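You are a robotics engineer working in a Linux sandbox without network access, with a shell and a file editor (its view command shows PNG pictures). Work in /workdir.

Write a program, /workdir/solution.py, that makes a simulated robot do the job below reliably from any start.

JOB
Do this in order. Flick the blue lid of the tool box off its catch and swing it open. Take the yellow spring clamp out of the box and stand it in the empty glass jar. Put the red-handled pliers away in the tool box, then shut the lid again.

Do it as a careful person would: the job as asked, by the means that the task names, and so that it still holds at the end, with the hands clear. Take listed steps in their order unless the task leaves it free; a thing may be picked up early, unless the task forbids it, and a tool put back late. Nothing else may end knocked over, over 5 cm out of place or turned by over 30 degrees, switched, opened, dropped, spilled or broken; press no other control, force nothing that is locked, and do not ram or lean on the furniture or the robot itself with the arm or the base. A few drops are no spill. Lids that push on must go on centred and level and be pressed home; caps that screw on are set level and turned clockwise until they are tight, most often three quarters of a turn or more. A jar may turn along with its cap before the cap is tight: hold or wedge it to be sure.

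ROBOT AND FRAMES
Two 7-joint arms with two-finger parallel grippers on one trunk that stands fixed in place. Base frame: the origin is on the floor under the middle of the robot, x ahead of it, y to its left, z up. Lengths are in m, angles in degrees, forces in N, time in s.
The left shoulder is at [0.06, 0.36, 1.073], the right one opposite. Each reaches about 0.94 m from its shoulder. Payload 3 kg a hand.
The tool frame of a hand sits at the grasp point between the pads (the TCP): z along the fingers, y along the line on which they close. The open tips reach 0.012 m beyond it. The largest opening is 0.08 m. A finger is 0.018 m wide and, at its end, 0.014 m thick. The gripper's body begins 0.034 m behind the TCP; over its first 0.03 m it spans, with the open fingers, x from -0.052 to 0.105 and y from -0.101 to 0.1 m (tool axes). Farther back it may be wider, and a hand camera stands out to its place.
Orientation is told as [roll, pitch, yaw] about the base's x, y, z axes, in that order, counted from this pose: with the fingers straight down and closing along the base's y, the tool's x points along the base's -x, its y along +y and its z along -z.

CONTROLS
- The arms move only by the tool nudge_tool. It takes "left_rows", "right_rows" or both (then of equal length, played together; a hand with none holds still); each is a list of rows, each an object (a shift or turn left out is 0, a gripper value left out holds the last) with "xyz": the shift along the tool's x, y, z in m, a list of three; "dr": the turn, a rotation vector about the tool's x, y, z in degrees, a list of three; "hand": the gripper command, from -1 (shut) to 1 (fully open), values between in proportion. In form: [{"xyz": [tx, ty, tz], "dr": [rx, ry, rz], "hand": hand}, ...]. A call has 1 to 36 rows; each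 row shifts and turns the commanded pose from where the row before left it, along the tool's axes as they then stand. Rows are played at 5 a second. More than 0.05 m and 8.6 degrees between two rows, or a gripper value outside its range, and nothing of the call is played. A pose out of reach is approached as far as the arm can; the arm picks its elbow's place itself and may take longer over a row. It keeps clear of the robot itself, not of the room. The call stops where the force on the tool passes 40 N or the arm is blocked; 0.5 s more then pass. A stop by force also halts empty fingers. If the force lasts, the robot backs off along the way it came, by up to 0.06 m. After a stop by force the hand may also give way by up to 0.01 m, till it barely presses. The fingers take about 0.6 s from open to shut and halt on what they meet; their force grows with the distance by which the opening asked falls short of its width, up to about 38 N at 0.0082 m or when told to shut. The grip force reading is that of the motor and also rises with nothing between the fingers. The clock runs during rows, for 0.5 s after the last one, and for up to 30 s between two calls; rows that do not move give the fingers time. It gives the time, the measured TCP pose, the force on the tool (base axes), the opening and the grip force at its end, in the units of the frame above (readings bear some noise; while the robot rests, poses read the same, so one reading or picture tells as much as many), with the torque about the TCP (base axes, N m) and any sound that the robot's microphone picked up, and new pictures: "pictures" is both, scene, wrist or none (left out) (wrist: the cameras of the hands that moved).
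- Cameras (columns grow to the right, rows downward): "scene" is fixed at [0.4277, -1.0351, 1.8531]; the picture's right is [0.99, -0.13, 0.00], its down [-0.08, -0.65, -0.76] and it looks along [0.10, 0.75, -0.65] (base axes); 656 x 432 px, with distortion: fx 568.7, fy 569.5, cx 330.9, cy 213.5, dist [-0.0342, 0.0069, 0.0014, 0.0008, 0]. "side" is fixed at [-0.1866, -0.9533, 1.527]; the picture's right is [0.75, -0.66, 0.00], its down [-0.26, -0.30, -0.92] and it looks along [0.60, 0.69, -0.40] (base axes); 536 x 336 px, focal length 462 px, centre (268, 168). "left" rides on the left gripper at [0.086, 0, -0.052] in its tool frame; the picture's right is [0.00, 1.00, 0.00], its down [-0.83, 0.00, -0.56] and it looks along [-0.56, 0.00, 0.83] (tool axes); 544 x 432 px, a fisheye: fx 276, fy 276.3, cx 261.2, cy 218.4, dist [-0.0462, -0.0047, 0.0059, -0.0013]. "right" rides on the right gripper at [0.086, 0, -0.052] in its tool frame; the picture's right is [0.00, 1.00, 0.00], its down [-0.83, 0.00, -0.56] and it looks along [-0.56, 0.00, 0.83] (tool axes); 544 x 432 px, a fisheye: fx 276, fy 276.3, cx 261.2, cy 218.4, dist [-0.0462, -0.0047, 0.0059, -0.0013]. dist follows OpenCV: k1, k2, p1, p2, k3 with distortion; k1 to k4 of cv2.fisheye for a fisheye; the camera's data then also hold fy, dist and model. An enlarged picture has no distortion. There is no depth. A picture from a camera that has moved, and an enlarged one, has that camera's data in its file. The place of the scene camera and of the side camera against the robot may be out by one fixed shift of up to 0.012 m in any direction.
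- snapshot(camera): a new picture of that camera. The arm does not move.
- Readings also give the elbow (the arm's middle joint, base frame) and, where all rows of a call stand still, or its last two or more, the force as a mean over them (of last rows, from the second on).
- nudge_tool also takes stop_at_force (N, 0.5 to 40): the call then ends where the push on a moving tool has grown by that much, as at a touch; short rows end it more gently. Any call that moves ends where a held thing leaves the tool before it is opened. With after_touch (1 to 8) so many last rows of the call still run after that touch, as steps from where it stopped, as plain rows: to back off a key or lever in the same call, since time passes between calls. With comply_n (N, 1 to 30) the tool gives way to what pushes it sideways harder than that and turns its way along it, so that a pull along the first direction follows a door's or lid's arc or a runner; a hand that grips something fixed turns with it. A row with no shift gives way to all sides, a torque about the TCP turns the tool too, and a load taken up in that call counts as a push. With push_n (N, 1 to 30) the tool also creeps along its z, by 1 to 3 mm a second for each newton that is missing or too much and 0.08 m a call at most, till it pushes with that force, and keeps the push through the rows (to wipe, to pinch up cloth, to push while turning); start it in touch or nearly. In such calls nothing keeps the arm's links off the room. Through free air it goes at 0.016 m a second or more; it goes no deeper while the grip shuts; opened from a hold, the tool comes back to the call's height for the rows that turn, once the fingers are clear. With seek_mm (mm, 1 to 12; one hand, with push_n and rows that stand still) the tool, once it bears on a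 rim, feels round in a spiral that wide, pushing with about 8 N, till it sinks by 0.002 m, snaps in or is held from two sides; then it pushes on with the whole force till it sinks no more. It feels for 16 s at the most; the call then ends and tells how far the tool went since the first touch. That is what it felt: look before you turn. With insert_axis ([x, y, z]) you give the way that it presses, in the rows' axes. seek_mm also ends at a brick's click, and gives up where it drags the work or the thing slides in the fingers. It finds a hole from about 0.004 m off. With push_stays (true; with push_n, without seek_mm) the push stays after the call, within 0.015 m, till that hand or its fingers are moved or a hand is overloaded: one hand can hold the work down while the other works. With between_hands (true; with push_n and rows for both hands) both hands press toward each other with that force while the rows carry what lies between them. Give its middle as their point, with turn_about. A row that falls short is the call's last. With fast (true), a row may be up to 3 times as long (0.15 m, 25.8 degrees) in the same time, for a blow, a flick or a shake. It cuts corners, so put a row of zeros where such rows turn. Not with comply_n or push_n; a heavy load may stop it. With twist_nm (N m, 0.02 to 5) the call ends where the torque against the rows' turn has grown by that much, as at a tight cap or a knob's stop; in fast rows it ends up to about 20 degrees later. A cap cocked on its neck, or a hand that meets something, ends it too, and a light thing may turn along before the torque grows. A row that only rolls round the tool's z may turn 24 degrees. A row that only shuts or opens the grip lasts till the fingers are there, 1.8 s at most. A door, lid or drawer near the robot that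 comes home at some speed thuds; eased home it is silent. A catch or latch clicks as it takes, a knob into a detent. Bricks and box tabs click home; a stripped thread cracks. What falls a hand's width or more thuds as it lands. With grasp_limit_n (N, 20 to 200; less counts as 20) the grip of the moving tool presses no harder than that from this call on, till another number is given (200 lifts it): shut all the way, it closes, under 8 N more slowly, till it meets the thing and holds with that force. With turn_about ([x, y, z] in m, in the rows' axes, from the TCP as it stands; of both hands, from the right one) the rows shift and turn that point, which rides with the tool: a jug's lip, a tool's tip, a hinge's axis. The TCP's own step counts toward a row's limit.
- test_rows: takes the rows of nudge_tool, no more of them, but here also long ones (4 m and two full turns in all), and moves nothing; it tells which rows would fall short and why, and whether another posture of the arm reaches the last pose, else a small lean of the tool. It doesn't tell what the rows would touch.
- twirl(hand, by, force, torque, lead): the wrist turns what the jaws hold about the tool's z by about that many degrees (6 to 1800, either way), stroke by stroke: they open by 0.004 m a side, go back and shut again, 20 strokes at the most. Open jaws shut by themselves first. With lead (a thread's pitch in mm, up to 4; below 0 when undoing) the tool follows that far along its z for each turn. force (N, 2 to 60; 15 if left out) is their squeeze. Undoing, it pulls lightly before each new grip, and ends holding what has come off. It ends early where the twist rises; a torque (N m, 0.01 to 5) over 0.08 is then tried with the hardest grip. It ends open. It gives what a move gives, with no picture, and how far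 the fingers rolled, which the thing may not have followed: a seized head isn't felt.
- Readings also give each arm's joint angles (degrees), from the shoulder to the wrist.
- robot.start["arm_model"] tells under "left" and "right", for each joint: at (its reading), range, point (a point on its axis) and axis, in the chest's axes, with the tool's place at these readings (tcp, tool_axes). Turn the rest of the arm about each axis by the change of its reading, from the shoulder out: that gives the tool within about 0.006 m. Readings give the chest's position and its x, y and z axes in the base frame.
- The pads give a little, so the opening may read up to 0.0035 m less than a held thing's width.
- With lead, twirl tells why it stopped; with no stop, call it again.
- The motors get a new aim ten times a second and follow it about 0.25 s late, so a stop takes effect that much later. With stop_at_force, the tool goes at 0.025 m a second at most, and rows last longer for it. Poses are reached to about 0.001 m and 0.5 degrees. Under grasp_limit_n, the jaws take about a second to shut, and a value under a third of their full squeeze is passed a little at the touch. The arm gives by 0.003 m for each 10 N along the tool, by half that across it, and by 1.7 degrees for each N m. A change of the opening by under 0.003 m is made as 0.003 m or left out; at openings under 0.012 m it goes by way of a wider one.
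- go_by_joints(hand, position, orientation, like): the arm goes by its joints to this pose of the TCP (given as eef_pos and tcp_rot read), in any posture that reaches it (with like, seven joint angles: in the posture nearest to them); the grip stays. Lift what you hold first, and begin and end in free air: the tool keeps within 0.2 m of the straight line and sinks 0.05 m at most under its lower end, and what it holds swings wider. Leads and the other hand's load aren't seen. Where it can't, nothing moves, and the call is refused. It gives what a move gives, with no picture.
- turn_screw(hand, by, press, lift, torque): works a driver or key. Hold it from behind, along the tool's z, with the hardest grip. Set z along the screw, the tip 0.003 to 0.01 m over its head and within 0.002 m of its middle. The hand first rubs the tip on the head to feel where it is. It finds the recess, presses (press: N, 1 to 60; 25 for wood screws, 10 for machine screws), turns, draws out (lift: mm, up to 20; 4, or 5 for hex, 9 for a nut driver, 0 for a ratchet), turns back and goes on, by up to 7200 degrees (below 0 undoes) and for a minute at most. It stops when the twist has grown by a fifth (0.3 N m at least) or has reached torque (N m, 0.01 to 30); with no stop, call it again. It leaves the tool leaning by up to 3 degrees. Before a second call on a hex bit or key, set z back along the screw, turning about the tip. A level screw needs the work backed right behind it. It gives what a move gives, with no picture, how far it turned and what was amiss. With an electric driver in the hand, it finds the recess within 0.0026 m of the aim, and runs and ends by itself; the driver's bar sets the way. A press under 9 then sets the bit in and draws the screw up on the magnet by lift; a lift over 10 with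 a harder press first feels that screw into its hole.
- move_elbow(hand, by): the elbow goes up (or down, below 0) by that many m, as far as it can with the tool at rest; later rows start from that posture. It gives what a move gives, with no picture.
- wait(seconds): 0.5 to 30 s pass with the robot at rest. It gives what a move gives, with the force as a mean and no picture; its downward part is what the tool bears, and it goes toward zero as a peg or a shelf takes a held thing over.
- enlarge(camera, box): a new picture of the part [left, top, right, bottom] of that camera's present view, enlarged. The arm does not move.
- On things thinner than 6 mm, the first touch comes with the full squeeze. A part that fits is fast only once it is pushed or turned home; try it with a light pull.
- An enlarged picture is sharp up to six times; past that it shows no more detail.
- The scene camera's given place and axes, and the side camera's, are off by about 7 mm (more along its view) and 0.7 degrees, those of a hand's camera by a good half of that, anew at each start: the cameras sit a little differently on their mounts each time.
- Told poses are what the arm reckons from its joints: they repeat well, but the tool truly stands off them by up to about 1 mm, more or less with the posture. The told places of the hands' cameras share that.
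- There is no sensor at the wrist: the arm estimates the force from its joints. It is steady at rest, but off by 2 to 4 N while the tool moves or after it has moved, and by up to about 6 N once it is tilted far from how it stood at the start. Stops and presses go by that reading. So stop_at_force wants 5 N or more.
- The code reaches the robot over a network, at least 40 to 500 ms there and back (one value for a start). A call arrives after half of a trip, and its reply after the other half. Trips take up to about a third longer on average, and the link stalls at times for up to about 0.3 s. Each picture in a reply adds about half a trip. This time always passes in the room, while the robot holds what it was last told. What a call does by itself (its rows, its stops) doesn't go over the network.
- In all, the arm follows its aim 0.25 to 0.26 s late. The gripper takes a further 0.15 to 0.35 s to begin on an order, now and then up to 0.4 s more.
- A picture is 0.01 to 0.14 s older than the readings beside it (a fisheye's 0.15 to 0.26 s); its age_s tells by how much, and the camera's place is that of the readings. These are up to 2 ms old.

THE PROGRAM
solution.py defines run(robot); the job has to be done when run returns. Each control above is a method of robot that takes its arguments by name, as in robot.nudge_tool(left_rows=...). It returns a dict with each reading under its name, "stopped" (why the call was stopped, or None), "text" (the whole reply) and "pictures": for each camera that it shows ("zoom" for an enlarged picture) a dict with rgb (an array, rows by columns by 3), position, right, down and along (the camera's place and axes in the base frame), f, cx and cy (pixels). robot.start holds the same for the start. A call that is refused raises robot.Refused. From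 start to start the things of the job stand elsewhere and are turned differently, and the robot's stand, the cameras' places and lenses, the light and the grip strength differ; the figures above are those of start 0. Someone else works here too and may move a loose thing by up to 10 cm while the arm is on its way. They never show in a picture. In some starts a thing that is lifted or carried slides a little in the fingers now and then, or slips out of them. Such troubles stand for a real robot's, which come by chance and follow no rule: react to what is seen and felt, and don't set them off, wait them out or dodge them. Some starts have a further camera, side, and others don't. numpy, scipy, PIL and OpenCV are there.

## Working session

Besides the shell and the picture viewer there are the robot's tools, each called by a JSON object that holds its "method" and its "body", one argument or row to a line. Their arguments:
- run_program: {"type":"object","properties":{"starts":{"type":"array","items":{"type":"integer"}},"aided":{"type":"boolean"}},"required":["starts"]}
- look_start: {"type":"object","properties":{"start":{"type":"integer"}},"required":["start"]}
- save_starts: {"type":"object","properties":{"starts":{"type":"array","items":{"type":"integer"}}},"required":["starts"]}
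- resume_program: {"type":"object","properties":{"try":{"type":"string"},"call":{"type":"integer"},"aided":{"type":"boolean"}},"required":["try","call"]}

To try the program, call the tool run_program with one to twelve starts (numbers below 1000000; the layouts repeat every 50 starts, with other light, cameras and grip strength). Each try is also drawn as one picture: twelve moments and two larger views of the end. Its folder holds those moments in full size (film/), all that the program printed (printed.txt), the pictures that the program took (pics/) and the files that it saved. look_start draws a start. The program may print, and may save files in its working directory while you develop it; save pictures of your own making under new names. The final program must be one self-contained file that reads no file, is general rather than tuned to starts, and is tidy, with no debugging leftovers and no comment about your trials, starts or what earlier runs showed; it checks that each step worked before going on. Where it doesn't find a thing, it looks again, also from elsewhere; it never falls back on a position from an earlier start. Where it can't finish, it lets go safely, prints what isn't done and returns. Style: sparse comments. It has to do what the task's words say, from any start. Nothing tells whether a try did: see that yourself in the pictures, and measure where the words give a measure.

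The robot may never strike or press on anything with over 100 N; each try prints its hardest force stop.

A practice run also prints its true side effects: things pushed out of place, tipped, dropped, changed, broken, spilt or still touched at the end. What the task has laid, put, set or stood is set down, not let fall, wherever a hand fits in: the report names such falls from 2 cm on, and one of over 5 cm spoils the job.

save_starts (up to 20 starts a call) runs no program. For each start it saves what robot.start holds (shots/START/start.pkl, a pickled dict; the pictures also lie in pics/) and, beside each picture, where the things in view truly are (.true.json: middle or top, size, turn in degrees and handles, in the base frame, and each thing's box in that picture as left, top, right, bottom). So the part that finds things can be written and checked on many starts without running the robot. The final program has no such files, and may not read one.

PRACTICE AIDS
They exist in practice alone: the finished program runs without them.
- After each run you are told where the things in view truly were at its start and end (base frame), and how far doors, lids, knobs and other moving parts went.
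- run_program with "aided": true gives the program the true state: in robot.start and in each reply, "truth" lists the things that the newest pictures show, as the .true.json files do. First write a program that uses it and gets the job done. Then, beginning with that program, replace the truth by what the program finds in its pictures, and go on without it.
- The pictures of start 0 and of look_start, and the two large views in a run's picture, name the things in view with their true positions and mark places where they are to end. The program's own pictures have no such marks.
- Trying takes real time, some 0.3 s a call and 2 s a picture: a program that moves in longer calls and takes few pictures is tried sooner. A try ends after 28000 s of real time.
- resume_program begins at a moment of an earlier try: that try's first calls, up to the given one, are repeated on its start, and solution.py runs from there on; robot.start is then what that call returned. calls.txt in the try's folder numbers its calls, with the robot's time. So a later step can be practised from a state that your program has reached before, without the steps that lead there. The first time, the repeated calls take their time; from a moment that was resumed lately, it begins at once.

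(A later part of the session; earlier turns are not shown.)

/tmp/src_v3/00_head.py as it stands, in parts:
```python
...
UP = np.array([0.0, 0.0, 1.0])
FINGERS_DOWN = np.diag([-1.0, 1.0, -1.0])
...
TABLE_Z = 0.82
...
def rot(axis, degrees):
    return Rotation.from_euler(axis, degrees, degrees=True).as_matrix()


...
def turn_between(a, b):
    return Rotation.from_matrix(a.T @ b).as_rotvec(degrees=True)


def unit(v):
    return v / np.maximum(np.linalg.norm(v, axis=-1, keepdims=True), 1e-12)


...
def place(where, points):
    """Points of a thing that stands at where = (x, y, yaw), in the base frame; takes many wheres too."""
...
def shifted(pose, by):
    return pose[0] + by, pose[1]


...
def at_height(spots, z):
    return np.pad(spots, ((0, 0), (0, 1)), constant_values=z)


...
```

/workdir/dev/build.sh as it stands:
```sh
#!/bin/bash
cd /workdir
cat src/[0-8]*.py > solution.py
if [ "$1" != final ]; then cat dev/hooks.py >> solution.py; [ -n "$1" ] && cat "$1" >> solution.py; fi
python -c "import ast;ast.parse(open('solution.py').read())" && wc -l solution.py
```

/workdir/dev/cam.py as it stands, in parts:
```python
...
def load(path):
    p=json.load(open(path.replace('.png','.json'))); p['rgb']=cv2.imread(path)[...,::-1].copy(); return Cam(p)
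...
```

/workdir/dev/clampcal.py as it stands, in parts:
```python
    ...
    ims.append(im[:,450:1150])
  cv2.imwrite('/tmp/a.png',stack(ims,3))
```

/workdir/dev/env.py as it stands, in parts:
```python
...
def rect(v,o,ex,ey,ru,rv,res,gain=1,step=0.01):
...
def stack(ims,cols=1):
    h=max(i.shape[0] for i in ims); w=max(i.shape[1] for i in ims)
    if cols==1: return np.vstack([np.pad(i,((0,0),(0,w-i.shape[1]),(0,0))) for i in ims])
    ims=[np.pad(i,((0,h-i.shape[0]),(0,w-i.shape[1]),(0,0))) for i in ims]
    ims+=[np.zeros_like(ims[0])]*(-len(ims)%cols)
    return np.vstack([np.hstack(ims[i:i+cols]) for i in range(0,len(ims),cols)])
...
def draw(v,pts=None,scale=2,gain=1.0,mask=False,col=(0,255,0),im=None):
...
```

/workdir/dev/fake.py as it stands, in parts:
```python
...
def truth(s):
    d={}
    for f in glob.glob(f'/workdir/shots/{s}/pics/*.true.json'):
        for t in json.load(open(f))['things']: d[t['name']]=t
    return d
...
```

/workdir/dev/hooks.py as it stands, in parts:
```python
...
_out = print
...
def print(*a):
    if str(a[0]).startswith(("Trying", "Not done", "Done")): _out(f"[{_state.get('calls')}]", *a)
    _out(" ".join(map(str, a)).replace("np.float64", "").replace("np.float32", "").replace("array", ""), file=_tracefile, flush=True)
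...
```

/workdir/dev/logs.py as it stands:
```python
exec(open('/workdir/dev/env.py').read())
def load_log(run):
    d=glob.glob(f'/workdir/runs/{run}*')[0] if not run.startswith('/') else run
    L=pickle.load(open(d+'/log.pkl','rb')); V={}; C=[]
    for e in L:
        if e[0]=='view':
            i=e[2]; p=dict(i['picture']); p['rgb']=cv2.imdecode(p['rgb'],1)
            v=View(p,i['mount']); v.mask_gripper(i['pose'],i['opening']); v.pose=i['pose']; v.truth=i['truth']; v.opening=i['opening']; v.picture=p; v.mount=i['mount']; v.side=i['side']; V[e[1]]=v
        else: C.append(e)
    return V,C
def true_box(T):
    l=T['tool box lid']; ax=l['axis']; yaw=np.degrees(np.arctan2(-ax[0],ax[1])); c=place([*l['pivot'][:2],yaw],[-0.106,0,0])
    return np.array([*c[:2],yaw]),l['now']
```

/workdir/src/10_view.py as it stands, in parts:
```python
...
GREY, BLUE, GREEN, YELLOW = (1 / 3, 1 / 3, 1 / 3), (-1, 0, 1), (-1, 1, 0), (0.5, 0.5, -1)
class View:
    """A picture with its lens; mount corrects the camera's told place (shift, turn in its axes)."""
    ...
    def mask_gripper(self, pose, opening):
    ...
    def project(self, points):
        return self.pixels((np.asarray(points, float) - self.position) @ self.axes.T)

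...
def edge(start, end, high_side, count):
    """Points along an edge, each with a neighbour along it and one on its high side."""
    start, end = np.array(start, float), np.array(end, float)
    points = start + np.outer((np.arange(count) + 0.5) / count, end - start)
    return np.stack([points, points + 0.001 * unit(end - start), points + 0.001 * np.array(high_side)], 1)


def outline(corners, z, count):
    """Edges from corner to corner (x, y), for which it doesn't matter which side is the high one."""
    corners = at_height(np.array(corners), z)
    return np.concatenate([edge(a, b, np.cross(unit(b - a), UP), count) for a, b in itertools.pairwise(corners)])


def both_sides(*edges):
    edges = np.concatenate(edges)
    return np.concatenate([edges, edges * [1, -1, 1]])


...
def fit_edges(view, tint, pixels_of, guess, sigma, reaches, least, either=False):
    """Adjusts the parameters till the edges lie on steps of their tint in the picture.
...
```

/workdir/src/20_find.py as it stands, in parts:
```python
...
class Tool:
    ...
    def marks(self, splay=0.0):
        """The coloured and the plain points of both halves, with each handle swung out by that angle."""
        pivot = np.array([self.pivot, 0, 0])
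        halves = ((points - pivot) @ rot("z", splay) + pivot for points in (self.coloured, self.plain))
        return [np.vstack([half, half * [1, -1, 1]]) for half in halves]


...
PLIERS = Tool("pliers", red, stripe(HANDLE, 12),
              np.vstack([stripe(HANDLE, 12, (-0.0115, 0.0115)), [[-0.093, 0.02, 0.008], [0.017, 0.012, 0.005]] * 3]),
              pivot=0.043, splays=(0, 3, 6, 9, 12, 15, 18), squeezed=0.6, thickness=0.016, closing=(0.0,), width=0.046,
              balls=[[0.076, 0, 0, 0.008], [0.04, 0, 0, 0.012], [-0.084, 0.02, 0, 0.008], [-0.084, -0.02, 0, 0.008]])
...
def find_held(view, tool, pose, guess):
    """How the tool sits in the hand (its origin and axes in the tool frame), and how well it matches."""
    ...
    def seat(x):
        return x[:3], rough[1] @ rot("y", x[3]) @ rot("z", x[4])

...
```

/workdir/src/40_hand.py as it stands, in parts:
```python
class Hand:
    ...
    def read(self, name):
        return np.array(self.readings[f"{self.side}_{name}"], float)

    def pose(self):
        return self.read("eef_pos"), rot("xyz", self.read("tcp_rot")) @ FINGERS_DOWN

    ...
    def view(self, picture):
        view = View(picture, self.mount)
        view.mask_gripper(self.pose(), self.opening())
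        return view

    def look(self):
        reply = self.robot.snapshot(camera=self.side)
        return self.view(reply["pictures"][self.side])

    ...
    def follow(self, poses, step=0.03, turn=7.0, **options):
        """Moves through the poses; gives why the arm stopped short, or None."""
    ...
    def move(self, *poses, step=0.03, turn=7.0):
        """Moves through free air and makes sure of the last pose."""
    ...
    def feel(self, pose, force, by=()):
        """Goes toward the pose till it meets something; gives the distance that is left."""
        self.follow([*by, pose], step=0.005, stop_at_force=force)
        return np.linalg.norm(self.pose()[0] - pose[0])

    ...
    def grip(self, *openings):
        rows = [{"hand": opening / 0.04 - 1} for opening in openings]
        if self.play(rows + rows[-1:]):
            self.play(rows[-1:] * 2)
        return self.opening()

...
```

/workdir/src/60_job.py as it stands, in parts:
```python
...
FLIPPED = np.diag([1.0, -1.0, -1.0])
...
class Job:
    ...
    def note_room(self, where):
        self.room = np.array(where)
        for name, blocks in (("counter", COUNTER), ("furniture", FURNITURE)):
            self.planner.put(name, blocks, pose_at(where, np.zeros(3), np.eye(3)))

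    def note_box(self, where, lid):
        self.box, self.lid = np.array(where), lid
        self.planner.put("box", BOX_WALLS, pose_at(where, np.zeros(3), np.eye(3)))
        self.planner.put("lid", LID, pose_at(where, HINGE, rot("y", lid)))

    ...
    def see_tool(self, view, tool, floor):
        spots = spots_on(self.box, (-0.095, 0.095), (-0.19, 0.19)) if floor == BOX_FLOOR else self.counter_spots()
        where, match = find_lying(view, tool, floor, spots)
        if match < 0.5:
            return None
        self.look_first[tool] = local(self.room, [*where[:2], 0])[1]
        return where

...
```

```bash
cd /workdir; cat > dev/plheld.py <<'E'
exec(open('/workdir/dev/logs.py').read())
import os
def held_pliers():
    out=[]
    for d in sorted(glob.glob('/workdir/runs/0[2-9]*')):
        if not os.path.exists(d+'/log.pkl'): continue
        try: L=pickle.load(open(d+'/log.pkl','rb'))
        except Exception as e: continue
        views={e[1]:e[2] for e in L if e[0]=='view'}
        for e in L:
            if e[0]=='find_held' and e[2][0]=='pliers':
                i=views[e[1]]; p=dict(i['picture']); p['rgb']=cv2.imdecode(p['rgb'],1)
                v=View(p,i['mount']); v.mask_gripper(i['pose'],i['opening']); v.pose=i['pose']; v.truth=i['truth']; v.opening=i['opening']
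                out.append((os.path.basename(d),e[1],v,e[2][2],e[3]))
    return out
def ang(seat): return Rotation.from_matrix(seat[1]@FLIPPED).as_euler('YZX',degrees=True)
if __name__=='__main__':
    D=held_pliers()
    for n,t,v,g,o in D:
        T=v.truth.get('pliers')
        print(n,t,'op',v.opening,'guess',g[0],ang(g).round(0),'->',o[0][0],ang(o[0]).round(0),round(o[1],2), T and (T['tilt'],T['yaw']))
    print([v.truth.get('pliers') for n,t,v,g,o in D if v.truth.get('pliers')][-1])
E
python dev/plheld.py | cut -c1-250
```

```text
022_start0 16 op 0.0525 guess [-0.    -0.     0.006] [-0.  0.  0.] -> [-0.0025  0.0002  0.0052] [-1. -4.  0.] 0.67 (1, 87.0)
022_start0 18 op 0.0525 guess [-0.0025  0.0002  0.0052] [-1. -4.  0.] -> [-0.002   0.0002  0.006 ] [1. 1. 0.] 0.47 (1, 47.0)
023_start22 16 op 0.0527 guess [-0.    -0.     0.006] [-0.  0.  0.] -> [-0.0007 -0.      0.006 ] [2. 1. 0.] 0.66 (1, -81.0)
023_start22 18 op 0.0527 guess [-0.0007 -0.      0.006 ] [2. 1. 0.] -> [-0.     -0.      0.0045] [1. 0. 0.] 0.95 (2, -137.0)
023_start3 16 op 0.0526 guess [ 0.0013 -0.      0.0073] [10.  0.  0.] -> [ 0.0271  0.0002 -0.0006] [34.  0. -0.] 0.6 (14, -141.0)
023_start3 18 op 0.0526 guess [ 0.0271  0.0002 -0.0006] [34.  0. -0.] -> [ 0.0216 -0.     -0.0017] [24.  3.  0.] 0.83 (24, -137.0)
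028_start3 18 op 0.0526 guess [ 0.002  -0.      0.0077] [15.  0.  0.] -> [0.0177 0.0004 0.0017] [38.  1.  0.] 0.68 (1, -141.0)
028_start43 20 op 0.0521 guess [-0.0053  0.      0.0073] [ 144.    0. -180.] -> [-0.0055  0.      0.0059] [ 145.    0. -180.] 0.97 (1, -175.0)
030_start1 18 op 0.0482 guess [-0.    -0.     0.006] [-180.    0.  180.] -> [-0.0013  0.      0.004 ] [-178.    1.  180.] 0.98 (1, -60.0)
030_start1 20 op 0.0482 guess [-0.0013  0.      0.004 ] [-178.    1.  180.] -> [-0.0001  0.0001  0.0023] [-180.   -3. -180.] 0.96 (3, 41.0)
030_start2 21 op 0.0483 guess [-0.    -0.     0.006] [-0.  0.  0.] -> [0.0101 0.0002 0.0037] [4. 1. 0.] 0.87 (4, -172.0)
030_start2 23 op 0.0483 guess [0.0101 0.0002 0.0037] [4. 1. 0.] -> [0.0123 0.0002 0.0023] [4. 1. 0.] 0.9 (3, -137.0)
030_start3 18 op 0.0482 guess [ 0.0013 -0.      0.0073] [10.  0.  0.] -> [0.0077 0.0002 0.0037] [12.  1. -0.] 0.74 (1, -141.0)
030_start3 20 op 0.0472 guess [0.0077 0.0002 0.0037] [12.  1. -0.] -> [0.0085 0.0002 0.0011] [16.  1. -0.] 0.86 (8, -136.0)
030_start43 19 op 0.048 guess [-0.0041  0.      0.0078] [ 152.    0. -180.] -> [-0.0042  0.      0.0063] [ 153.    0. -180.] 0.99 (1, -175.0)
030_start43 24 op 0.048 guess [-0.    -0.     0.006] [-180.    0.  180.] -> [-0.0001  0.      0.003 ] [-179.   -0.  180.] 0.96 (1, -45.0)
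030_start43 26 op 0.048 guess [-0.0001  0.      0.003 ] [-179.   -0.  180.] -> [-0.0003 -0.      0.002 ] [-180.   -2.  180.] 0.96 (2, -3.0)
030_start45 21 op 0.0504 guess [ 0.0013 -0.      0.0073] [10.  0.  0.] -> [ 0.0051 -0.0011  0.0032] [  8. -14.   0.] 0.76 (0, 152.0)
030_start45 23 op 0.0504 guess [ 0.0051 -0.0011  0.0032] [  8. -14.   0.] -> [ 0.0076 -0.0017  0.0033] [  9. -14.   0.] 0.87 (2, -129.0)
031_start10 18 op 0.0502 guess [-0.0029  0.      0.0079] [ 160.    0. -180.] -> [-0.0017  0.0001  0.0069] [ 161.   -6. -180.] 0.97 (1, 22.0)
031_start10 23 op 0.0486 guess [-0.    -0.     0.006] [-180.    0.  180.] -> [-0.0043  0.0001  0.0035] [-180.    1.  180.] 0.97 (1, 0.0)
031_start10 25 op 0.0486 guess [-0.0043  0.0001  0.0035] [-180.    1.  180.] -> [-0.0015  0.0001  0.0012] [-179.   -2.  180.] 0.97 (1, 41.0)
031_start22 18 op 0.0485 guess [-0.    -0.     0.006] [-180.    0.  180.] -> [ 0.0007 -0.      0.0047] [-180.    0.  180.] 0.98 (1, -81.0)
031_start22 20 op 0.0485 guess [ 0.0007 -0.      0.0047] [-180.    0.  180.] -> [ 0.0002 -0.      0.0025] [-180.   -2. -180.] 0.97 (2, 43.0)
031_start4 19 op 0.0483 guess [-0.    -0.     0.006] [-0.  0.  0.] -> [0.0093 0.0002 0.0023] [3. 1. 0.] 0.73 (1, -171.0)
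031_start4 21 op 0.0483 guess [0.0093 0.0002 0.0023] [3. 1. 0.] -> [0.0118 0.0002 0.001 ] [2. 1. 0.] 0.9 (2, 141.0)
031_start5 19 op 0.0483 guess [ 0.0006 -0.      0.0067] [-175.    0.  180.] -> [ 0.0011 -0.      0.0046] [-174.    0. -180.] 0.96 (1, 50.0)
031_start5 21 op 0.0483 guess [ 0.0011 -0.      0.0046] [-174.    0. -180.] -> [ 0.0002 -0.      0.0037] [-173.   -3.  180.] 0.96 (3, -42.0)
031_start6 18 op 0.0483 guess [-0.0029  0.      0.0079] [ 160.    0. -180.] -> [ 0.0009 -0.0002  0.0078] [ 161.    3. -180.] 0.97 (3, -78.0)
031_start6 26 op 0.0483 guess [-0.    -0.     0.006] [-180.    0.  180.] -> [0.0005 0.     0.0032] [-180.   -1. -180.] 0.97 (1, 6.0)
031_start6 28 op 0.0479 guess [0.0005 0.     0.0032] [-180.   -1. -180.] -> [-0.001   0.      0.0017] [179.  -0. 180.] 0.97 (9, 43.0)
031_start7 18 op 0.0482 guess [-0.    -0.     0.006] [-180.    0.  180.] -> [ 0.0012 -0.      0.003 ] [-180.    2. -180.] 0.96 (1, 49.0)
031_start7 20 op 0.0481 guess [ 0.0012 -0.      0.003 ] [-180.    2. -180.] -> [ 0.0017 -0.0001  0.0027] [ 179.    1. -180.] 0.97 (5, 40.0)
031_start8 18 op 0.0483 guess [ 0.0013 -0.      0.0073] [-170.    0.  180.] -> [ 0.0008 -0.      0.0038] [-168.    1.  180.] 0.97 (1, 121.0)
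031_start8 20 op 0.0483 guess [ 0.0008 -0.      0.0038] [-168.    1.  180.] -> [ 0.0019 -0.      0.0028] [-170.    2. -180.] 0.97 (3, 40.0)
031_start9 18 op 0.0484 guess [-0.    -0.     0.006] [-180.    0.  180.] -> [-0.002  -0.      0.0043] [-179.   -1.  180.] 0.97 (1, 102.0)
031_start9 20 op 0.0484 guess [-0.002  -0.      0.0043] [-179.   -1.  180.] -> [-0.0016 -0.0001  0.0032] [-176.    2. -180.] 0.96 (2, 42.0)
032_start0 24 op 0.0485 guess [-0.    -0.     0.006] [-180.    0.  180.] -> [ 0.0005 -0.      0.0035] [-179.    2.  180.] 0.98 (1, 103.0)
032_start0 26 op 0.0485 guess [ 0.0005 -0.      0.0035] [-179.    2.  180.] -> [-0.0018  0.0001  0.0028] [-178.    2.  180.] 0.98 (2, -42.0)
032_start11 18 op 0.0483 guess [-0.    -0.     0.006] [-180.    0.  180.] -> [0.0013 0.     0.0025] [ 179.   -1. -180.] 0.93 (1, -94.0)
032_start11 20 op 0.0474 guess [0.0013 0.     0.0025] [ 179.   -1. -180.] -> [0.0016 0.     0.0045] [-178.   -1. -180.] 0.98 (8, 42.0)
032_start13 19 op 0.048 guess [ 0.0006 -0.      0.0067] [5. 0. 0.] -> [ 0.0068 -0.0001  0.004 ] [ 6. -1.  0.] 0.87 (1, -86.0)
032_start13 21 op 0.048 guess [ 0.0068 -0.0001  0.004 ] [ 6. -1.  0.] -> [0.0123 0.     0.0032] [6. 1. 0.] 0.86 (3, 137.0)
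032_start14 21 op 0.0486 guess [-0.    -0.     0.006] [-180.    0.  180.] -> [-0.001   0.      0.0035] [-179.    2.  180.] 0.97 (1, -28.0)
032_start14 23 op 0.0479 guess [-0.001   0.      0.0035] [-179.    2.  180.] -> [0.0007 0.     0.0025] [-178.    1.  180.] 0.96 (4, -43.0)
032_start15 22 op 0.0482 guess [-0.    -0.     0.006] [-0.  0.  0.] -> [ 0.005  -0.      0.0034] [ 1. -0.  0.] 0.86 (1, -73.0)
032_start15 24 op 0.0482 guess [ 0.005  -0.      0.0034] [ 1. -0.  0.] -> [0.0082 0.0001 0.0016] [1. 2. 0.] 0.89 (0, 138.0)
032_start16 18 op 0.0484 guess [ 0.0006 -0.      0.0067] [-175.    0.  180.] -> [-0.0004 -0.      0.0043] [-174.   -2.  180.] 0.97 (1, 89.0)
032_start16 20 op 0.0485 guess [-0.0004 -0.      0.0043] [-174.   -2.  180.] -> [-0.002  -0.0001  0.0042] [-176.   -3.  180.] 0.97 (3, 44.0)
032_start17 21 op 0.0493 guess [-0.0006  0.      0.0067] [ 175.    0. -180.] -> [-0.0037  0.0002  0.0043] [177.   3. 180.] 0.98 (1, 23.0)
032_start17 23 op 0.0483 guess [-0.0037  0.0002  0.0043] [177.   3. 180.] -> [-0.0018  0.0002  0.0054] [ 177.    0. -180.] 0.97 (7, -45.0)
032_start18 19 op 0.05 guess [ 0.0029 -0.      0.0079] [20.  0.  0.] -> [ 0.0139  0.0006 -0.0045] [33.  2. -0.] 0.65 (14, -147.0)
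032_start19 27 op 0.0491 guess [-0.    -0.     0.006] [-180.    0.  180.] -> [-0.0013  0.      0.0035] [-180.    1. -180.] 0.97 (1, -18.0)
032_start19 29 op 0.0491 guess [-0.0013  0.      0.0035] [-180.    1. -180.] -> [-0.0015  0.      0.0028] [-178.    2.  180.] 0.99 (2, -42.0)
{'name': 'pliers', 'centre': [0.717, -0.007, 1.018], 'size': [0.173, 0.04, 0.016], 'yaw': -42.0, 'tilt': 2, 'foot_top_z': [1.008, 1.029], 'handles': [[0.692, 0.026, 1.017]]}
```

```bash
cd /workdir; cat > /tmp/a.py <<'E'
__name__='x'
exec(open('/workdir/dev/plheld.py').read())
D=held_pliers()
pick=[('032_start18',19),('032_start13',19),('032_start13',21),('032_start15',22),('030_start45',21),('032_start16',20)]
ims=[]
for n,t,v,g,o in D:
    if (n,t) in pick:
        c,p=PLIERS.marks(-PLIERS.squeezed); s=o[0]
        pts=v.pose[0]+(s[0]+c@s[1].T)@v.pose[1].T
        im=draw(v,pts,scale=1); cv2.putText(im,f'{n} {t}',(5,15),0,0.5,(0,255,255)); ims.append(im)
cv2.imwrite('/tmp/a.png',stack(ims,3))
E
python /tmp/a.py
```

```text
(no output)
```

View /tmp/a.png

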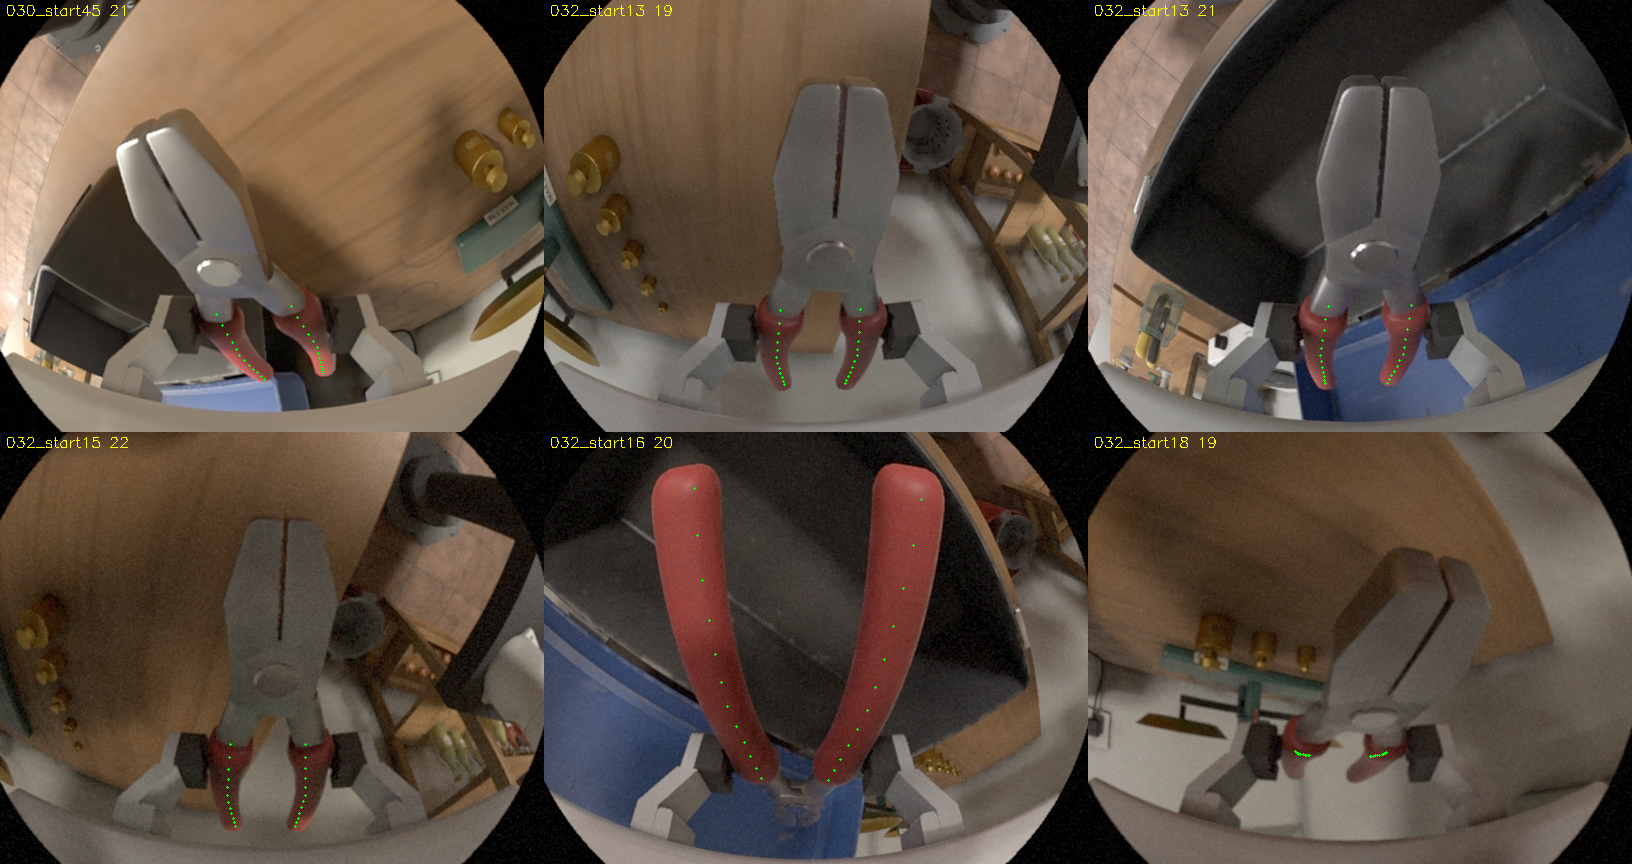

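```bash
cd /workdir; cat > dev/pleval.py <<'E'
_n=__name__; __name__='x'
exec(open('/workdir/dev/plheld.py').read())
def true_seat(v):
    T=v.truth.get('pliers')
    if not T: return None
    c=np.array(T['centre']); h=np.array(T['handles'][0]); sign=np.sign(c[2]-h[2]) or 1
    R=rot('z',T['yaw'])@rot('y',-sign*T['tilt'])
    return v.pose[1].T@(c-v.pose[0]), v.pose[1].T@R
def ends(seat): return seat[0]+np.array([[0.087,0,0],[-0.086,0,0]])@seat[1].T
def evaluate(f,D,show=True):
    E=[]
    for n,t,v,g,o in D:
        ts=true_seat(v)
        if ts is None: continue
        t0=time.time(); s,m=f(v,PLIERS,v.pose,g); t0=time.time()-t0
        d=ts[1].T@(s[0]-ts[0]); a=turn_between(ts[1],s[1]); e=np.linalg.norm(ends(s)-ends(ts),axis=1).max()
        side=0 if s[1][0,0]>0 else 180
        E.append((side,e))
        if show and (side==0 or e>0.007): print(n,t,side,'d',(d*1000).round(1),'turn',a.round(0),'end err %.1f'%(e*1000),'m %.2f'%m,'%.1fs'%t0)
    E=np.array(E)
    for side in (0,180): e=E[E[:,0]==side,1]*1000; print(side,len(e),'mean %.1f max %.1f'%(e.mean(),e.max()))
if _n=='__main__':
    evaluate(find_held,held_pliers())
E
python dev/pleval.py
```

```text
022_start0 16 0 d [4.8 7.3 2.3] turn [-0.  1.  0.] end err 9.3 m 0.83 0.1s
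022_start0 18 0 d [5.1 7.1 2.2] turn [-0. -0. -1.] end err 9.8 m 0.79 0.1s
023_start22 16 0 d [3.8 7.9 1.5] turn [ 0. -1.  1.] end err 10.3 m 0.88 0.1s
023_start22 18 0 d [6.5 8.6 3.8] turn [ 0. -2.  1.] end err 13.2 m 0.84 0.1s
023_start3 16 0 d [1.7 8.5 5.3] turn [-0. -4. -1.] end err 12.9 m 0.72 0.1s
023_start3 18 0 d [12.9  8.1  5. ] turn [-0. -1. -0.] end err 16.6 m 0.85 0.1s
028_start3 18 0 d [9.7 8.  2.4] turn [-0. -0. -2.] end err 14.4 m 0.55 0.1s
028_start43 20 180 d [1.4 6.5 3. ] turn [-0. -3. -0.] end err 9.6 m 0.91 0.1s
030_start1 18 180 d [4.4 7.3 2. ] turn [0. 3. 1.] end err 9.7 m 0.98 0.1s
030_start1 20 180 d [3.5 7.7 3.3] turn [-0.  2. -2.] end err 13.2 m 0.96 0.1s
030_start2 21 0 d [11.5  7.1  4.2] turn [ 0.  0. -1.] end err 14.8 m 0.87 0.1s
030_start2 23 0 d [12.6  6.7  5.4] turn [ 0. -3. -1.] end err 16.5 m 0.90 0.1s
030_start3 18 0 d [13.7  9.7  2.6] turn [ 0. -0. -1.] end err 18.1 m 0.74 0.1s
030_start3 20 0 d [13.4  7.6 12.1] turn [  0. -13.  -1.] end err 33.8 m 0.86 0.1s
030_start43 19 180 d [4.8 7.5 1.5] turn [0. 2. 0.] end err 9.9 m 0.99 0.1s
030_start43 24 180 d [4.3 8.1 2.8] turn [-0.  2. -0.] end err 11.1 m 0.96 0.1s
030_start43 26 180 d [4.8 8.1 2.9] turn [-0.  1. -2.] end err 13.3 m 0.96 0.1s
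030_start45 21 0 d [13.4  4.3  3.1] turn [ 0.  1. -1.] end err 15.2 m 0.76 0.1s
030_start45 23 0 d [16.3  4.8  3.3] turn [-0.  1. -0.] end err 18.0 m 0.87 0.1s
031_start10 18 180 d [3.7 8.6 1.8] turn [-0.  2.  1.] end err 11.0 m 0.97 0.1s
031_start10 23 180 d [6.9 7.2 1.7] turn [-0.  1.  1.] end err 10.8 m 0.97 0.1s
031_start10 25 180 d [2.4 7.1 4.3] turn [-0.  2. -2.] end err 12.0 m 0.97 0.1s
031_start22 18 180 d [2.8 7.5 0.7] turn [-0.  1. -0.] end err 8.6 m 0.98 0.1s
031_start22 20 180 d [2.5 7.6 3.4] turn [-0.  2. -2.] end err 13.2 m 0.97 0.1s
031_start4 19 0 d [14.3  7.3  3.2] turn [ 0. -2. -0.] end err 17.0 m 0.73 0.1s
031_start4 21 0 d [17.1  6.3  5.1] turn [-0. -1. -1.] end err 19.1 m 0.90 0.1s
031_start5 19 180 d [2.9 8.2 2.9] turn [-0.  2.  0.] end err 10.2 m 0.96 0.1s
031_start5 21 180 d [3.4 7.3 3.7] turn [-0.  4. -3.] end err 15.7 m 0.96 0.1s
031_start6 18 180 d [4.  7.3 2.5] turn [-0.  4. -1.] end err 13.3 m 0.97 0.1s
031_start6 26 180 d [4.3 7.2 2. ] turn [ 0.  2. -1.] end err 11.0 m 0.97 0.1s
031_start6 28 180 d [9.1 7.5 1.9] turn [-0.  8. -0.] end err 18.7 m 0.97 0.1s
031_start7 18 180 d [1.7 7.6 3.5] turn [0. 1. 3.] end err 11.7 m 0.96 0.1s
031_start7 20 180 d [1.5 7.5 4.2] turn [0. 4. 2.] end err 10.8 m 0.97 0.1s
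031_start8 18 180 d [2.5 7.3 2.5] turn [0. 3. 1.] end err 9.2 m 0.97 0.1s
031_start8 20 180 d [1.1 7.9 4.2] turn [0. 1. 3.] end err 12.1 m 0.97 0.1s
031_start9 18 180 d [5.  7.4 1.7] turn [ 0.  2. -1.] end err 11.0 m 0.97 0.1s
031_start9 20 180 d [4.3 8.2 3.2] turn [0. 5. 3.] end err 14.2 m 0.96 0.1s
032_start0 24 180 d [1.9 6.9 3. ] turn [-0.  2.  1.] end err 8.5 m 0.98 0.1s
032_start0 26 180 d [4.2 8.1 3.7] turn [0. 2. 0.] end err 11.1 m 0.98 0.1s
032_start11 18 180 d [0.9 7.5 3.3] turn [-0.  0. -1.] end err 9.6 m 0.93 0.1s
032_start11 20 180 d [4.8 8.3 4.3] turn [-0. 11. -1.] end err 23.2 m 0.98 0.1s
032_start13 19 0 d [10.1  7.3  3. ] turn [-0.  0.  1.] end err 13.9 m 0.87 0.1s
032_start13 21 0 d [16.9  7.4  3.7] turn [-0.  3. -1.] end err 20.8 m 0.86 0.1s
032_start14 21 180 d [2.5 7.7 2. ] turn [0. 2. 1.] end err 10.3 m 0.97 0.1s
032_start14 23 180 d [5.1 8.  1.8] turn [0. 5. 1.] end err 12.4 m 0.96 0.1s
032_start15 22 0 d [9.1 7.5 2.4] turn [-0.  0.  1.] end err 13.5 m 0.86 0.1s
032_start15 24 0 d [12.1  8.2  5. ] turn [ 0. -0. -2.] end err 17.1 m 0.89 0.1s
032_start16 18 180 d [5.2 8.4 2.2] turn [-0.  3. -1.] end err 13.0 m 0.97 0.1s
032_start16 20 180 d [6.3 7.6 3. ] turn [-0.  1. -2.] end err 13.2 m 0.97 0.1s
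032_start17 21 180 d [1.6 7.3 2.6] turn [-0.  3.  1.] end err 9.7 m 0.98 0.1s
032_start17 23 180 d [1.9 7.9 4.6] turn [0. 6. 1.] end err 15.6 m 0.97 0.1s
032_start18 19 0 d [21.9 11.7  7.5] turn [ -1. -12.   8.] end err 40.1 m 0.65 0.1s
032_start19 27 180 d [1.3 7.4 3.6] turn [-0.  2.  2.] end err 9.8 m 0.97 0.1s
032_start19 29 180 d [0.7 6.7 3.9] turn [0. 3. 1.] end err 9.9 m 0.99 0.1s
0 20 mean 17.2 max 40.1
180 34 mean 12.0 max 23.2
```

```bash
cd /workdir; cat > /tmp/a.py <<'E'
__name__='y'
exec(open('/workdir/dev/pleval.py').read())
D=held_pliers()
pick=[('032_start13',19),('032_start15',22),('030_start2',21),('032_start16',18),('032_start0',24),('031_start22',18)]
ims=[]
for n,t,v,g,o in D:
    if (n,t) in pick:
        s=true_seat(v); s=(s[0]+s[1]@[0.003,0.0075,0.002],s[1])
        print(n,s[0],ang(s),g[0])
        O=v.pose[0]+v.pose[1]@s[0]; R=v.pose[1]@s[1]
        ims.append(rect(v,O+R[:,2]*0.0,R[:,0],R[:,1],(-0.1,0.1),(-0.035,0.035),0.00025,1.2))
cv2.imwrite('/tmp/a.png',stack(ims,2))
E
python /tmp/a.py
```

```text
030_start2 [ 0.0018 -0.0003  0.0066] [ 4.3001  0.399  -0.0279] [-0.    -0.     0.006]
031_start22 [ 0.0006 -0.      0.0034] [ 178.8997    0.0961 -179.7983] [-0.    -0.     0.006]
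032_start0 [-0.0006  0.0006  0.0044] [ 178.9983    0.8981 -179.8843] [-0.    -0.     0.006]
032_start13 [-0.0001 -0.0004  0.0058] [6.099  0.6105 0.089 ] [ 0.0006 -0.      0.0067]
032_start15 [-0.0012 -0.0001  0.0039] [1.0981 1.2017 0.0791] [-0.    -0.     0.006]
032_start16 [ 0.0018 -0.0008  0.0044] [-176.1983   -1.0932 -179.9194] [ 0.0006 -0.      0.0067]
```

View /tmp/a.png

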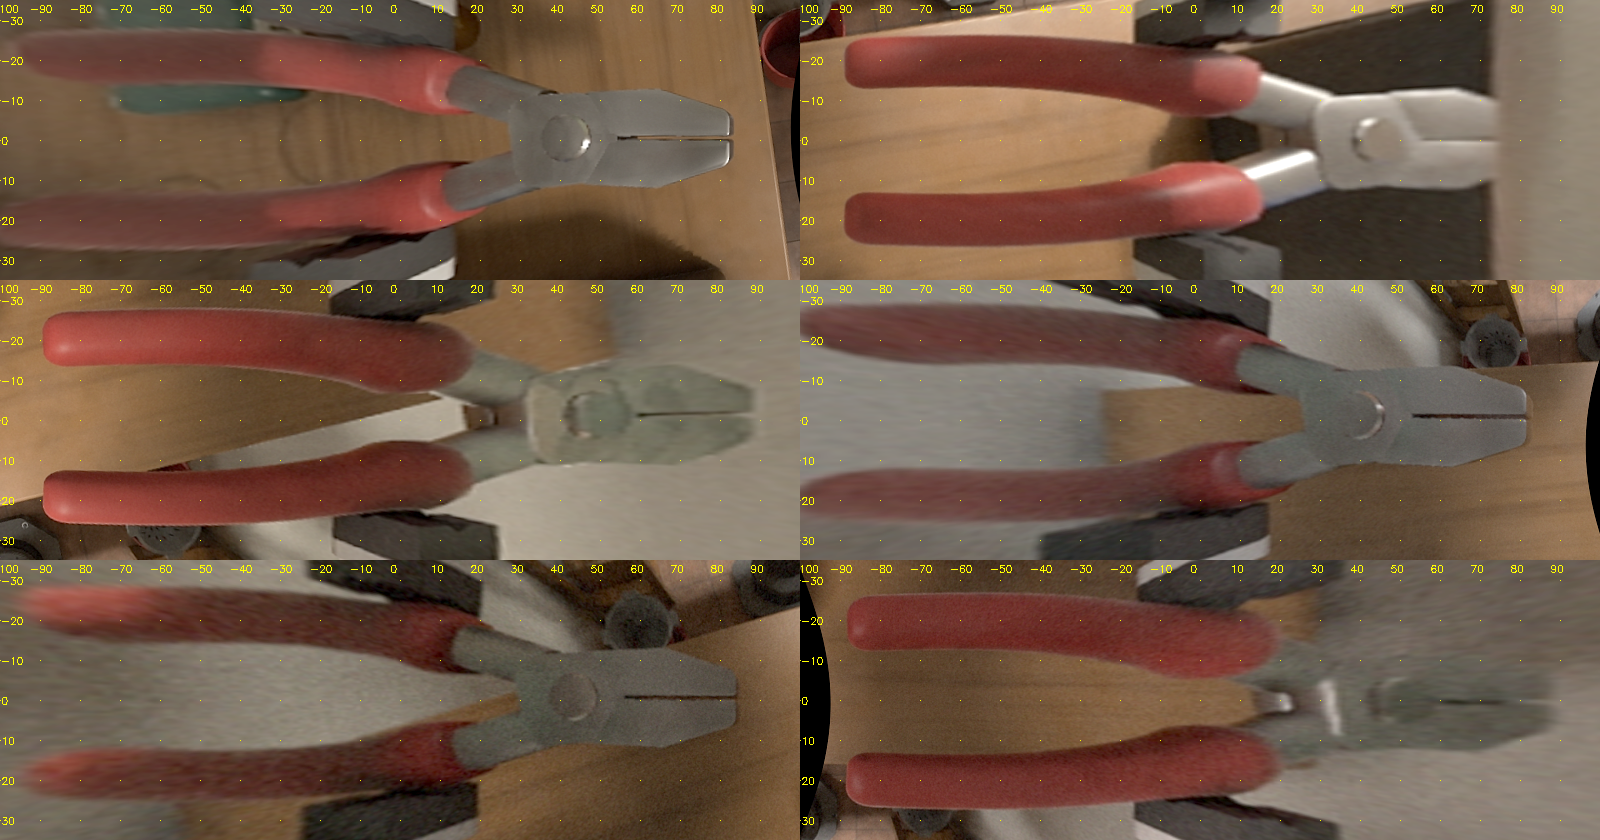

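```bash
cd /workdir; cp -r src /tmp/src_v4; cat > /tmp/a.py <<'E'
__name__='y'
exec(open('/workdir/dev/pleval.py').read())
RED=(1,-2,1)
def rim(corners,z,count,sign):
    c=at_height(np.array(corners),z)
    return np.concatenate([edge(a,b,sign*np.cross(unit(b-a),UP),count) for a,b in itertools.pairwise(c)])
P_RED=np.concatenate([outline([(-0.082,0.0258),(-0.05,0.0266),(-0.022,0.0256)],0,6),
   outline([(0.005,0.006),(-0.005,0.0072),(-0.025,0.0115),(-0.05,0.0134),(-0.082,0.0132)],0,4),
   outline([(-0.0875,0.016),(-0.0875,0.023)],0.005,6)])
P_GREY=np.concatenate([outline([(0.036,0.0118),(0.066,0.012),(0.083,0.0062)],0.002,6),outline([(0.0845,0.005),(0.0845,0.001)],0.002,4),
   outline([(0.06,0.0004),(0.083,0.0005)],0.003,6),outline([(0.016,0.0052),(0.026,0.003)],0,3)])
def fit_p(view,pose,starts):
    half=np.concatenate([P_RED,P_GREY])-[PLIERS.pivot,0,0]
    grey=np.tile(np.arange(len(half))>=len(P_RED),2)
    def one(rough,pitch):
        def seat(x): return x[:3],rough[1]@rot('y',x[3])@rot('z',x[4])
        def pixels_of(x):
            o,a=seat(x); pts=both_sides(half@rot('z',x[5])+[PLIERS.pivot,0,0])
            return view.project(pose[0]+(o+pts@a.T)@pose[1].T)
        x,ag=fit_edges(view,np.where(grey[:,None],GREY,RED),pixels_of,[*rough[0],pitch,0,0],[0.006,0.002,0.006,6,3,1.5],(12,8,6,4,3,2,2),0.15,grey)
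        return seat(x),ag,x
    return [one(*s) for s in starts]
_ts=true_seat
def true_seat(v):
    s=_ts(v)
    return s and (s[0]+s[1]@[0.003,0.0075,0.002],s[1])
if True:
    D=[d for d in held_pliers() if d[0]>='028']
    for n,t,v,g,o in D:
        ts=true_seat(v); r,m=find_held(v,PLIERS,v.pose,g)
        F=fit_p(v,v.pose,[(ts,0),(g,0),(r,0),(r,-8),(r,8)])
        print(n,t,0 if ts[1][0,0]>0 else 180,' | '.join('%.2f %4.1f'%(ag,1000*np.linalg.norm(ends(s)-ends(ts),axis=1).max()) for s,ag,x in F), (ts[1].T@(F[0][0][0]-ts[0])*1000).round(1),F[0][2][3:].round(1))
E
python /tmp/a.py
```

```text
028_start3 18 0 0.56  2.6 | 0.38 11.5 | 0.42 10.9 | 0.46 13.4 | 0.45  9.1 [ 0.6  1.4 -1.5] [-0.2 -0.2  0.5]
028_start43 20 180 0.75  5.2 | 0.76  8.8 | 0.77  9.8 | 0.84 19.3 | 0.74  3.9 [-1.5 -1.   0. ] [-3.1 -0.3  0.8]
030_start1 18 180 0.78  2.6 | 0.81  2.6 | 0.81  2.9 | 0.81  2.5 | 0.44 15.2 [-1.9 -0.1  0.6] [ 0.7  0.2 -0.1]
030_start1 20 180 0.70  5.7 | 0.71  5.8 | 0.72  5.8 | 0.69  5.7 | 0.40 20.0 [-1.2  1.3  1.6] [ 2.6  0.2 -0.6]
030_start2 21 0 0.52  2.8 | 0.57  2.9 | 0.58  8.5 | 0.55  8.4 | 0.60  8.6 [-2.2 -0.4 -1.6] [ 0.  -0.1  0.9]
030_start2 23 0 0.60  7.1 | 0.63  5.5 | 0.48 13.1 | 0.45 13.3 | 0.68  5.5 [-2.7  0.5 -2.3] [-2.7 -0.9  0.7]
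030_start3 18 0 0.72  3.8 | 0.67  4.0 | 0.64  4.1 | 0.64  4.0 | 0.37 14.8 [ 0.5  1.8 -2. ] [-1.1  0.6  0.8]
030_start3 20 0 0.50 15.7 | 0.50 16.2 | 0.43 21.4 | 0.34 35.6 | 0.45 18.5 [-1.3  1.   1.9] [-9.  -1.1  0.8]
030_start43 19 180 0.75  4.2 | 0.75  3.6 | 0.73  3.5 | 0.72  5.0 | 0.76  4.0 [-0.9 -0.2 -2.2] [-1.3 -0.3  0.8]
030_start43 24 180 0.80  3.6 | 0.81  3.6 | 0.81  3.6 | 0.79  3.6 | 0.38 20.9 [-1.5  0.9  1.7] [ 0.9 -0.3 -0.3]
030_start43 26 180 0.79  3.6 | 0.74  3.9 | 0.77  3.6 | 0.67  7.1 | 0.47 13.5 [-1.5  0.9  1. ] [ 1.3 -0.3 -0.5]
030_start45 21 0 0.61  3.6 | 0.33 24.0 | 0.52  7.9 | 0.37 15.1 | 0.29 13.2 [-0.6 -1.1 -0.7] [-0.8 -1.6  0.8]
030_start45 23 0 0.65  1.8 | 0.55  5.8 | 0.32 13.6 | 0.42 14.3 | 0.26 12.9 [-0.1 -0.6  0. ] [-0.  -0.8  0.7]
031_start10 18 180 0.86  2.3 | 0.84  2.7 | 0.83  2.5 | 0.84  1.7 | 0.89  3.3 [0.6 0.4 1. ] [0.8 0.5 0.1]
031_start10 23 180 0.74  3.4 | 0.75  3.4 | 0.75  3.4 | 0.40 10.1 | 0.36 19.4 [-0.   0.3  0.9] [ 1.6  0.  -0.3]
031_start10 25 180 0.56  5.2 | 0.57  5.3 | 0.55  5.2 | 0.54  5.1 | 0.28 25.9 [-1.2  0.7  2. ] [ 2.  -0.2 -0.7]
031_start22 18 180 0.77  3.1 | 0.73  2.8 | 0.77  3.0 | 0.74  3.3 | 0.72  2.8 [-1.3  0.1 -1.7] [-0.7 -0.   0.4]
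031_start22 20 180 0.67  7.2 | 0.70  7.3 | 0.70  7.3 | 0.70  7.0 | 0.71  7.8 [-1.4  1.3 -0.1] [ 4.5 -0.  -0.6]
031_start4 19 0 0.56  4.9 | 0.52  3.7 | 0.50 10.6 | 0.49 13.0 | 0.46 10.1 [-1.4 -1.3 -3.9] [0.4 0.2 0.9]
031_start4 21 0 0.57  2.2 | 0.50 11.6 | 0.47 13.2 | 0.45 20.2 | 0.56 14.9 [ 0.5 -0.4  0.2] [-1.1 -0.5  1. ]
031_start5 19 180 0.61  3.3 | 0.62  3.5 | 0.64  3.6 | 0.62  3.2 | 0.41 17.5 [-0.9 -0.3  0.4] [ 1.9  0.  -0.4]
031_start5 21 180 0.67  5.3 | 0.69  5.5 | 0.67  5.8 | 0.72  5.0 | 0.49 18.5 [-1.3  0.6  1.2] [ 2.5 -0.6 -0.3]
031_start6 18 180 0.80  4.2 | 0.77  3.5 | 0.75  4.9 | 0.77  3.1 | 0.68  7.0 [-0.2  1.  -1.3] [1.8 0.1 0.5]
031_start6 26 180 0.72  2.6 | 0.72  2.6 | 0.74  2.5 | 0.73  2.4 | 0.36 17.5 [-1.   0.4  0.4] [ 1.3  0.1 -0.2]
031_start6 28 180 0.89  2.0 | 0.47 16.4 | 0.81  2.4 | 0.89  2.1 | 0.40 29.1 [0.8 0.1 0.4] [ 1.   0.2 -0.2]
031_start7 18 180 0.78  3.0 | 0.81  3.0 | 0.79  3.1 | 0.81  2.8 | 0.47 12.1 [-2.4 -0.8  0.9] [ 0.3  0.1 -0.1]
031_start7 20 180 0.70  5.3 | 0.68  5.7 | 0.69  5.7 | 0.71  5.3 | 0.45 20.3 [-2.  -1.   1.6] [ 2.1  0.3 -0.5]
031_start8 18 180 0.71  4.3 | 0.70  4.4 | 0.70  4.7 | 0.69  4.5 | 0.34 21.9 [-3.9 -0.9  0.6] [ 0.8 -0.3 -0.2]
031_start8 20 180 0.53  5.5 | 0.54  5.2 | 0.54  5.3 | 0.51  5.5 | 0.47 12.2 [-3.4 -0.6  1.8] [ 1.6  0.4 -0.7]
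031_start9 18 180 0.79  2.6 | 0.79  2.5 | 0.81  2.6 | 0.79  2.6 | 0.44 12.6 [-1.7 -0.8  0.1] [ 0.5 -0.6 -0. ]
031_start9 20 180 0.59  5.6 | 0.58  5.6 | 0.57  5.1 | 0.57  5.2 | 0.42 18.6 [-0.7 -0.8  2.4] [ 2.   0.3 -0.7]
032_start0 24 180 0.84  3.4 | 0.84  3.1 | 0.85  3.2 | 0.87  3.1 | 0.33 19.6 [-1.5 -0.9  1.3] [ 1.1 -0.4 -0.3]
032_start0 26 180 0.64  4.5 | 0.64  4.4 | 0.64  4.5 | 0.65  3.6 | 0.47 11.9 [-1.2  0.4  2.2] [ 1.2 -0.9 -0.3]
032_start11 18 180 0.79  3.3 | 0.78  3.2 | 0.78  3.2 | 0.75  3.3 | 0.64  8.1 [-2.3  1.5 -0.8] [-0.8  0.2  0.4]
032_start11 20 180 0.54 11.7 | 0.56 13.6 | 0.45 17.7 | 0.53 12.2 | 0.44 28.3 [1.3 0.7 0.4] [ 7.3 -0.4 -0.4]
032_start13 19 0 0.69  2.8 | 0.73  3.6 | 0.67  3.4 | 0.64  6.9 | 0.64  3.3 [ 0.8 -1.4 -1.1] [-0.6  0.3  0.7]
032_start13 21 0 0.55  1.8 | 0.58  8.4 | 0.48 16.4 | 0.32 15.3 | 0.44 20.3 [ 0.7  0.3 -0.4] [0.8 0.1 0.8]
032_start14 21 180 0.83  3.0 | 0.81  3.0 | 0.80  3.7 | 0.84  2.9 | 0.75  3.2 [-2.8  0.3  0.2] [ 0.5  0.1 -0.1]
032_start14 23 180 0.69  4.3 | 0.71  7.0 | 0.69  7.1 | 0.71  3.6 | 0.41 19.7 [-2.   0.2  1.5] [ 1.5 -0.3 -0.4]
032_start15 22 0 0.57  4.1 | 0.62  4.8 | 0.61  4.4 | 0.59  4.6 | 0.62  5.8 [-0.7 -1.5 -2.5] [-0.7  0.4  0.9]
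032_start15 24 0 0.61  3.6 | 0.59  5.6 | 0.50  9.2 | 0.47 15.8 | 0.56  8.8 [ 0.2  1.6 -1.2] [-1.  -0.5  0.7]
032_start16 18 180 0.71  1.5 | 0.69  2.3 | 0.71  2.6 | 0.71  3.2 | 0.41 24.9 [-0.5  0.3  0.2] [ 0.8  0.  -0.2]
032_start16 20 180 0.61  3.8 | 0.64  3.8 | 0.63  3.9 | 0.63  3.8 | 0.30 19.9 [-0.2  0.3  1.2] [ 1.6 -0.4 -0.6]
032_start17 21 180 0.84  3.0 | 0.84  3.0 | 0.82  3.1 | 0.85  3.0 | 0.80  2.0 [-2.4 -0.7  0.5] [ 0.6  0.3 -0. ]
032_start17 23 180 0.73 10.1 | 0.72 10.2 | 0.72 10.1 | 0.73 10.2 | 0.43 23.3 [-1.1 -0.6  2. ] [ 5.3  0.  -0.4]
032_start18 19 0 0.52  5.5 | 0.28 18.9 | 0.27 32.6 | 0.34 27.5 | 0.41 27.6 [ 1.5 -0.9 -1.6] [-2.1  1.1  1. ]
032_start19 27 180 0.76  3.1 | 0.75  3.3 | 0.72  4.9 | 0.75  3.1 | 0.47 13.0 [-2.4 -0.3  0.6] [ 0.6  0.7 -0.1]
032_start19 29 180 0.64  5.9 | 0.64  6.1 | 0.63  6.3 | 0.64  5.8 | 0.54 13.9 [-3.2 -1.6  2. ] [ 1.9 -0.2 -0.3]
```

```bash
cd /workdir; cat > dev/x_drag.py <<'E'
def _run(robot):
    job = Job(robot); hand = job.hands[1]
    job.note_room([0.679,0,0]); job.note_box(np.array([0.669,0,0]),104)
    for (px,py,push) in ((0.05,0,5),(0.0,0.0,5),(-0.04,0.02,5),(0.05,0,8)):
        hand.move((np.array([0.62,0.33,1.1]),FINGERS_DOWN))
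        where=job.see_tool(hand.look(),PLIERS,TABLE_Z)
        p=place(where,[px,py,0.86]); ax=rot('z',-85)@FINGERS_DOWN
        hand.grip(0.0)
        hand.move((p+0.12*UP,ax))
        where=job.see_tool(hand.look(),PLIERS,TABLE_Z); p=place(where,[px,py,0.86])
        hand.move((p,ax))
        print('left',hand.feel((p-0.03*UP,ax),5))
        d=np.array([-0.05,0.06,0]) if where[1]<0.36 else np.array([0.02,-0.06,0])
        hand.follow([shifted(hand.aim,d)],step=0.005,push_n=push)
        hand.aim=hand.pose()
        hand.move(shifted(hand.aim,0.14*UP))
        after=job.see_tool(hand.look(),PLIERS,TABLE_Z)
        _out(px,py,push,'asked',d,'went',place(after,[px,py,0])-place(where,[px,py,0]),where,after)
E
dev/build.sh dev/x_drag.py
```

```text
1592 solution.py
```

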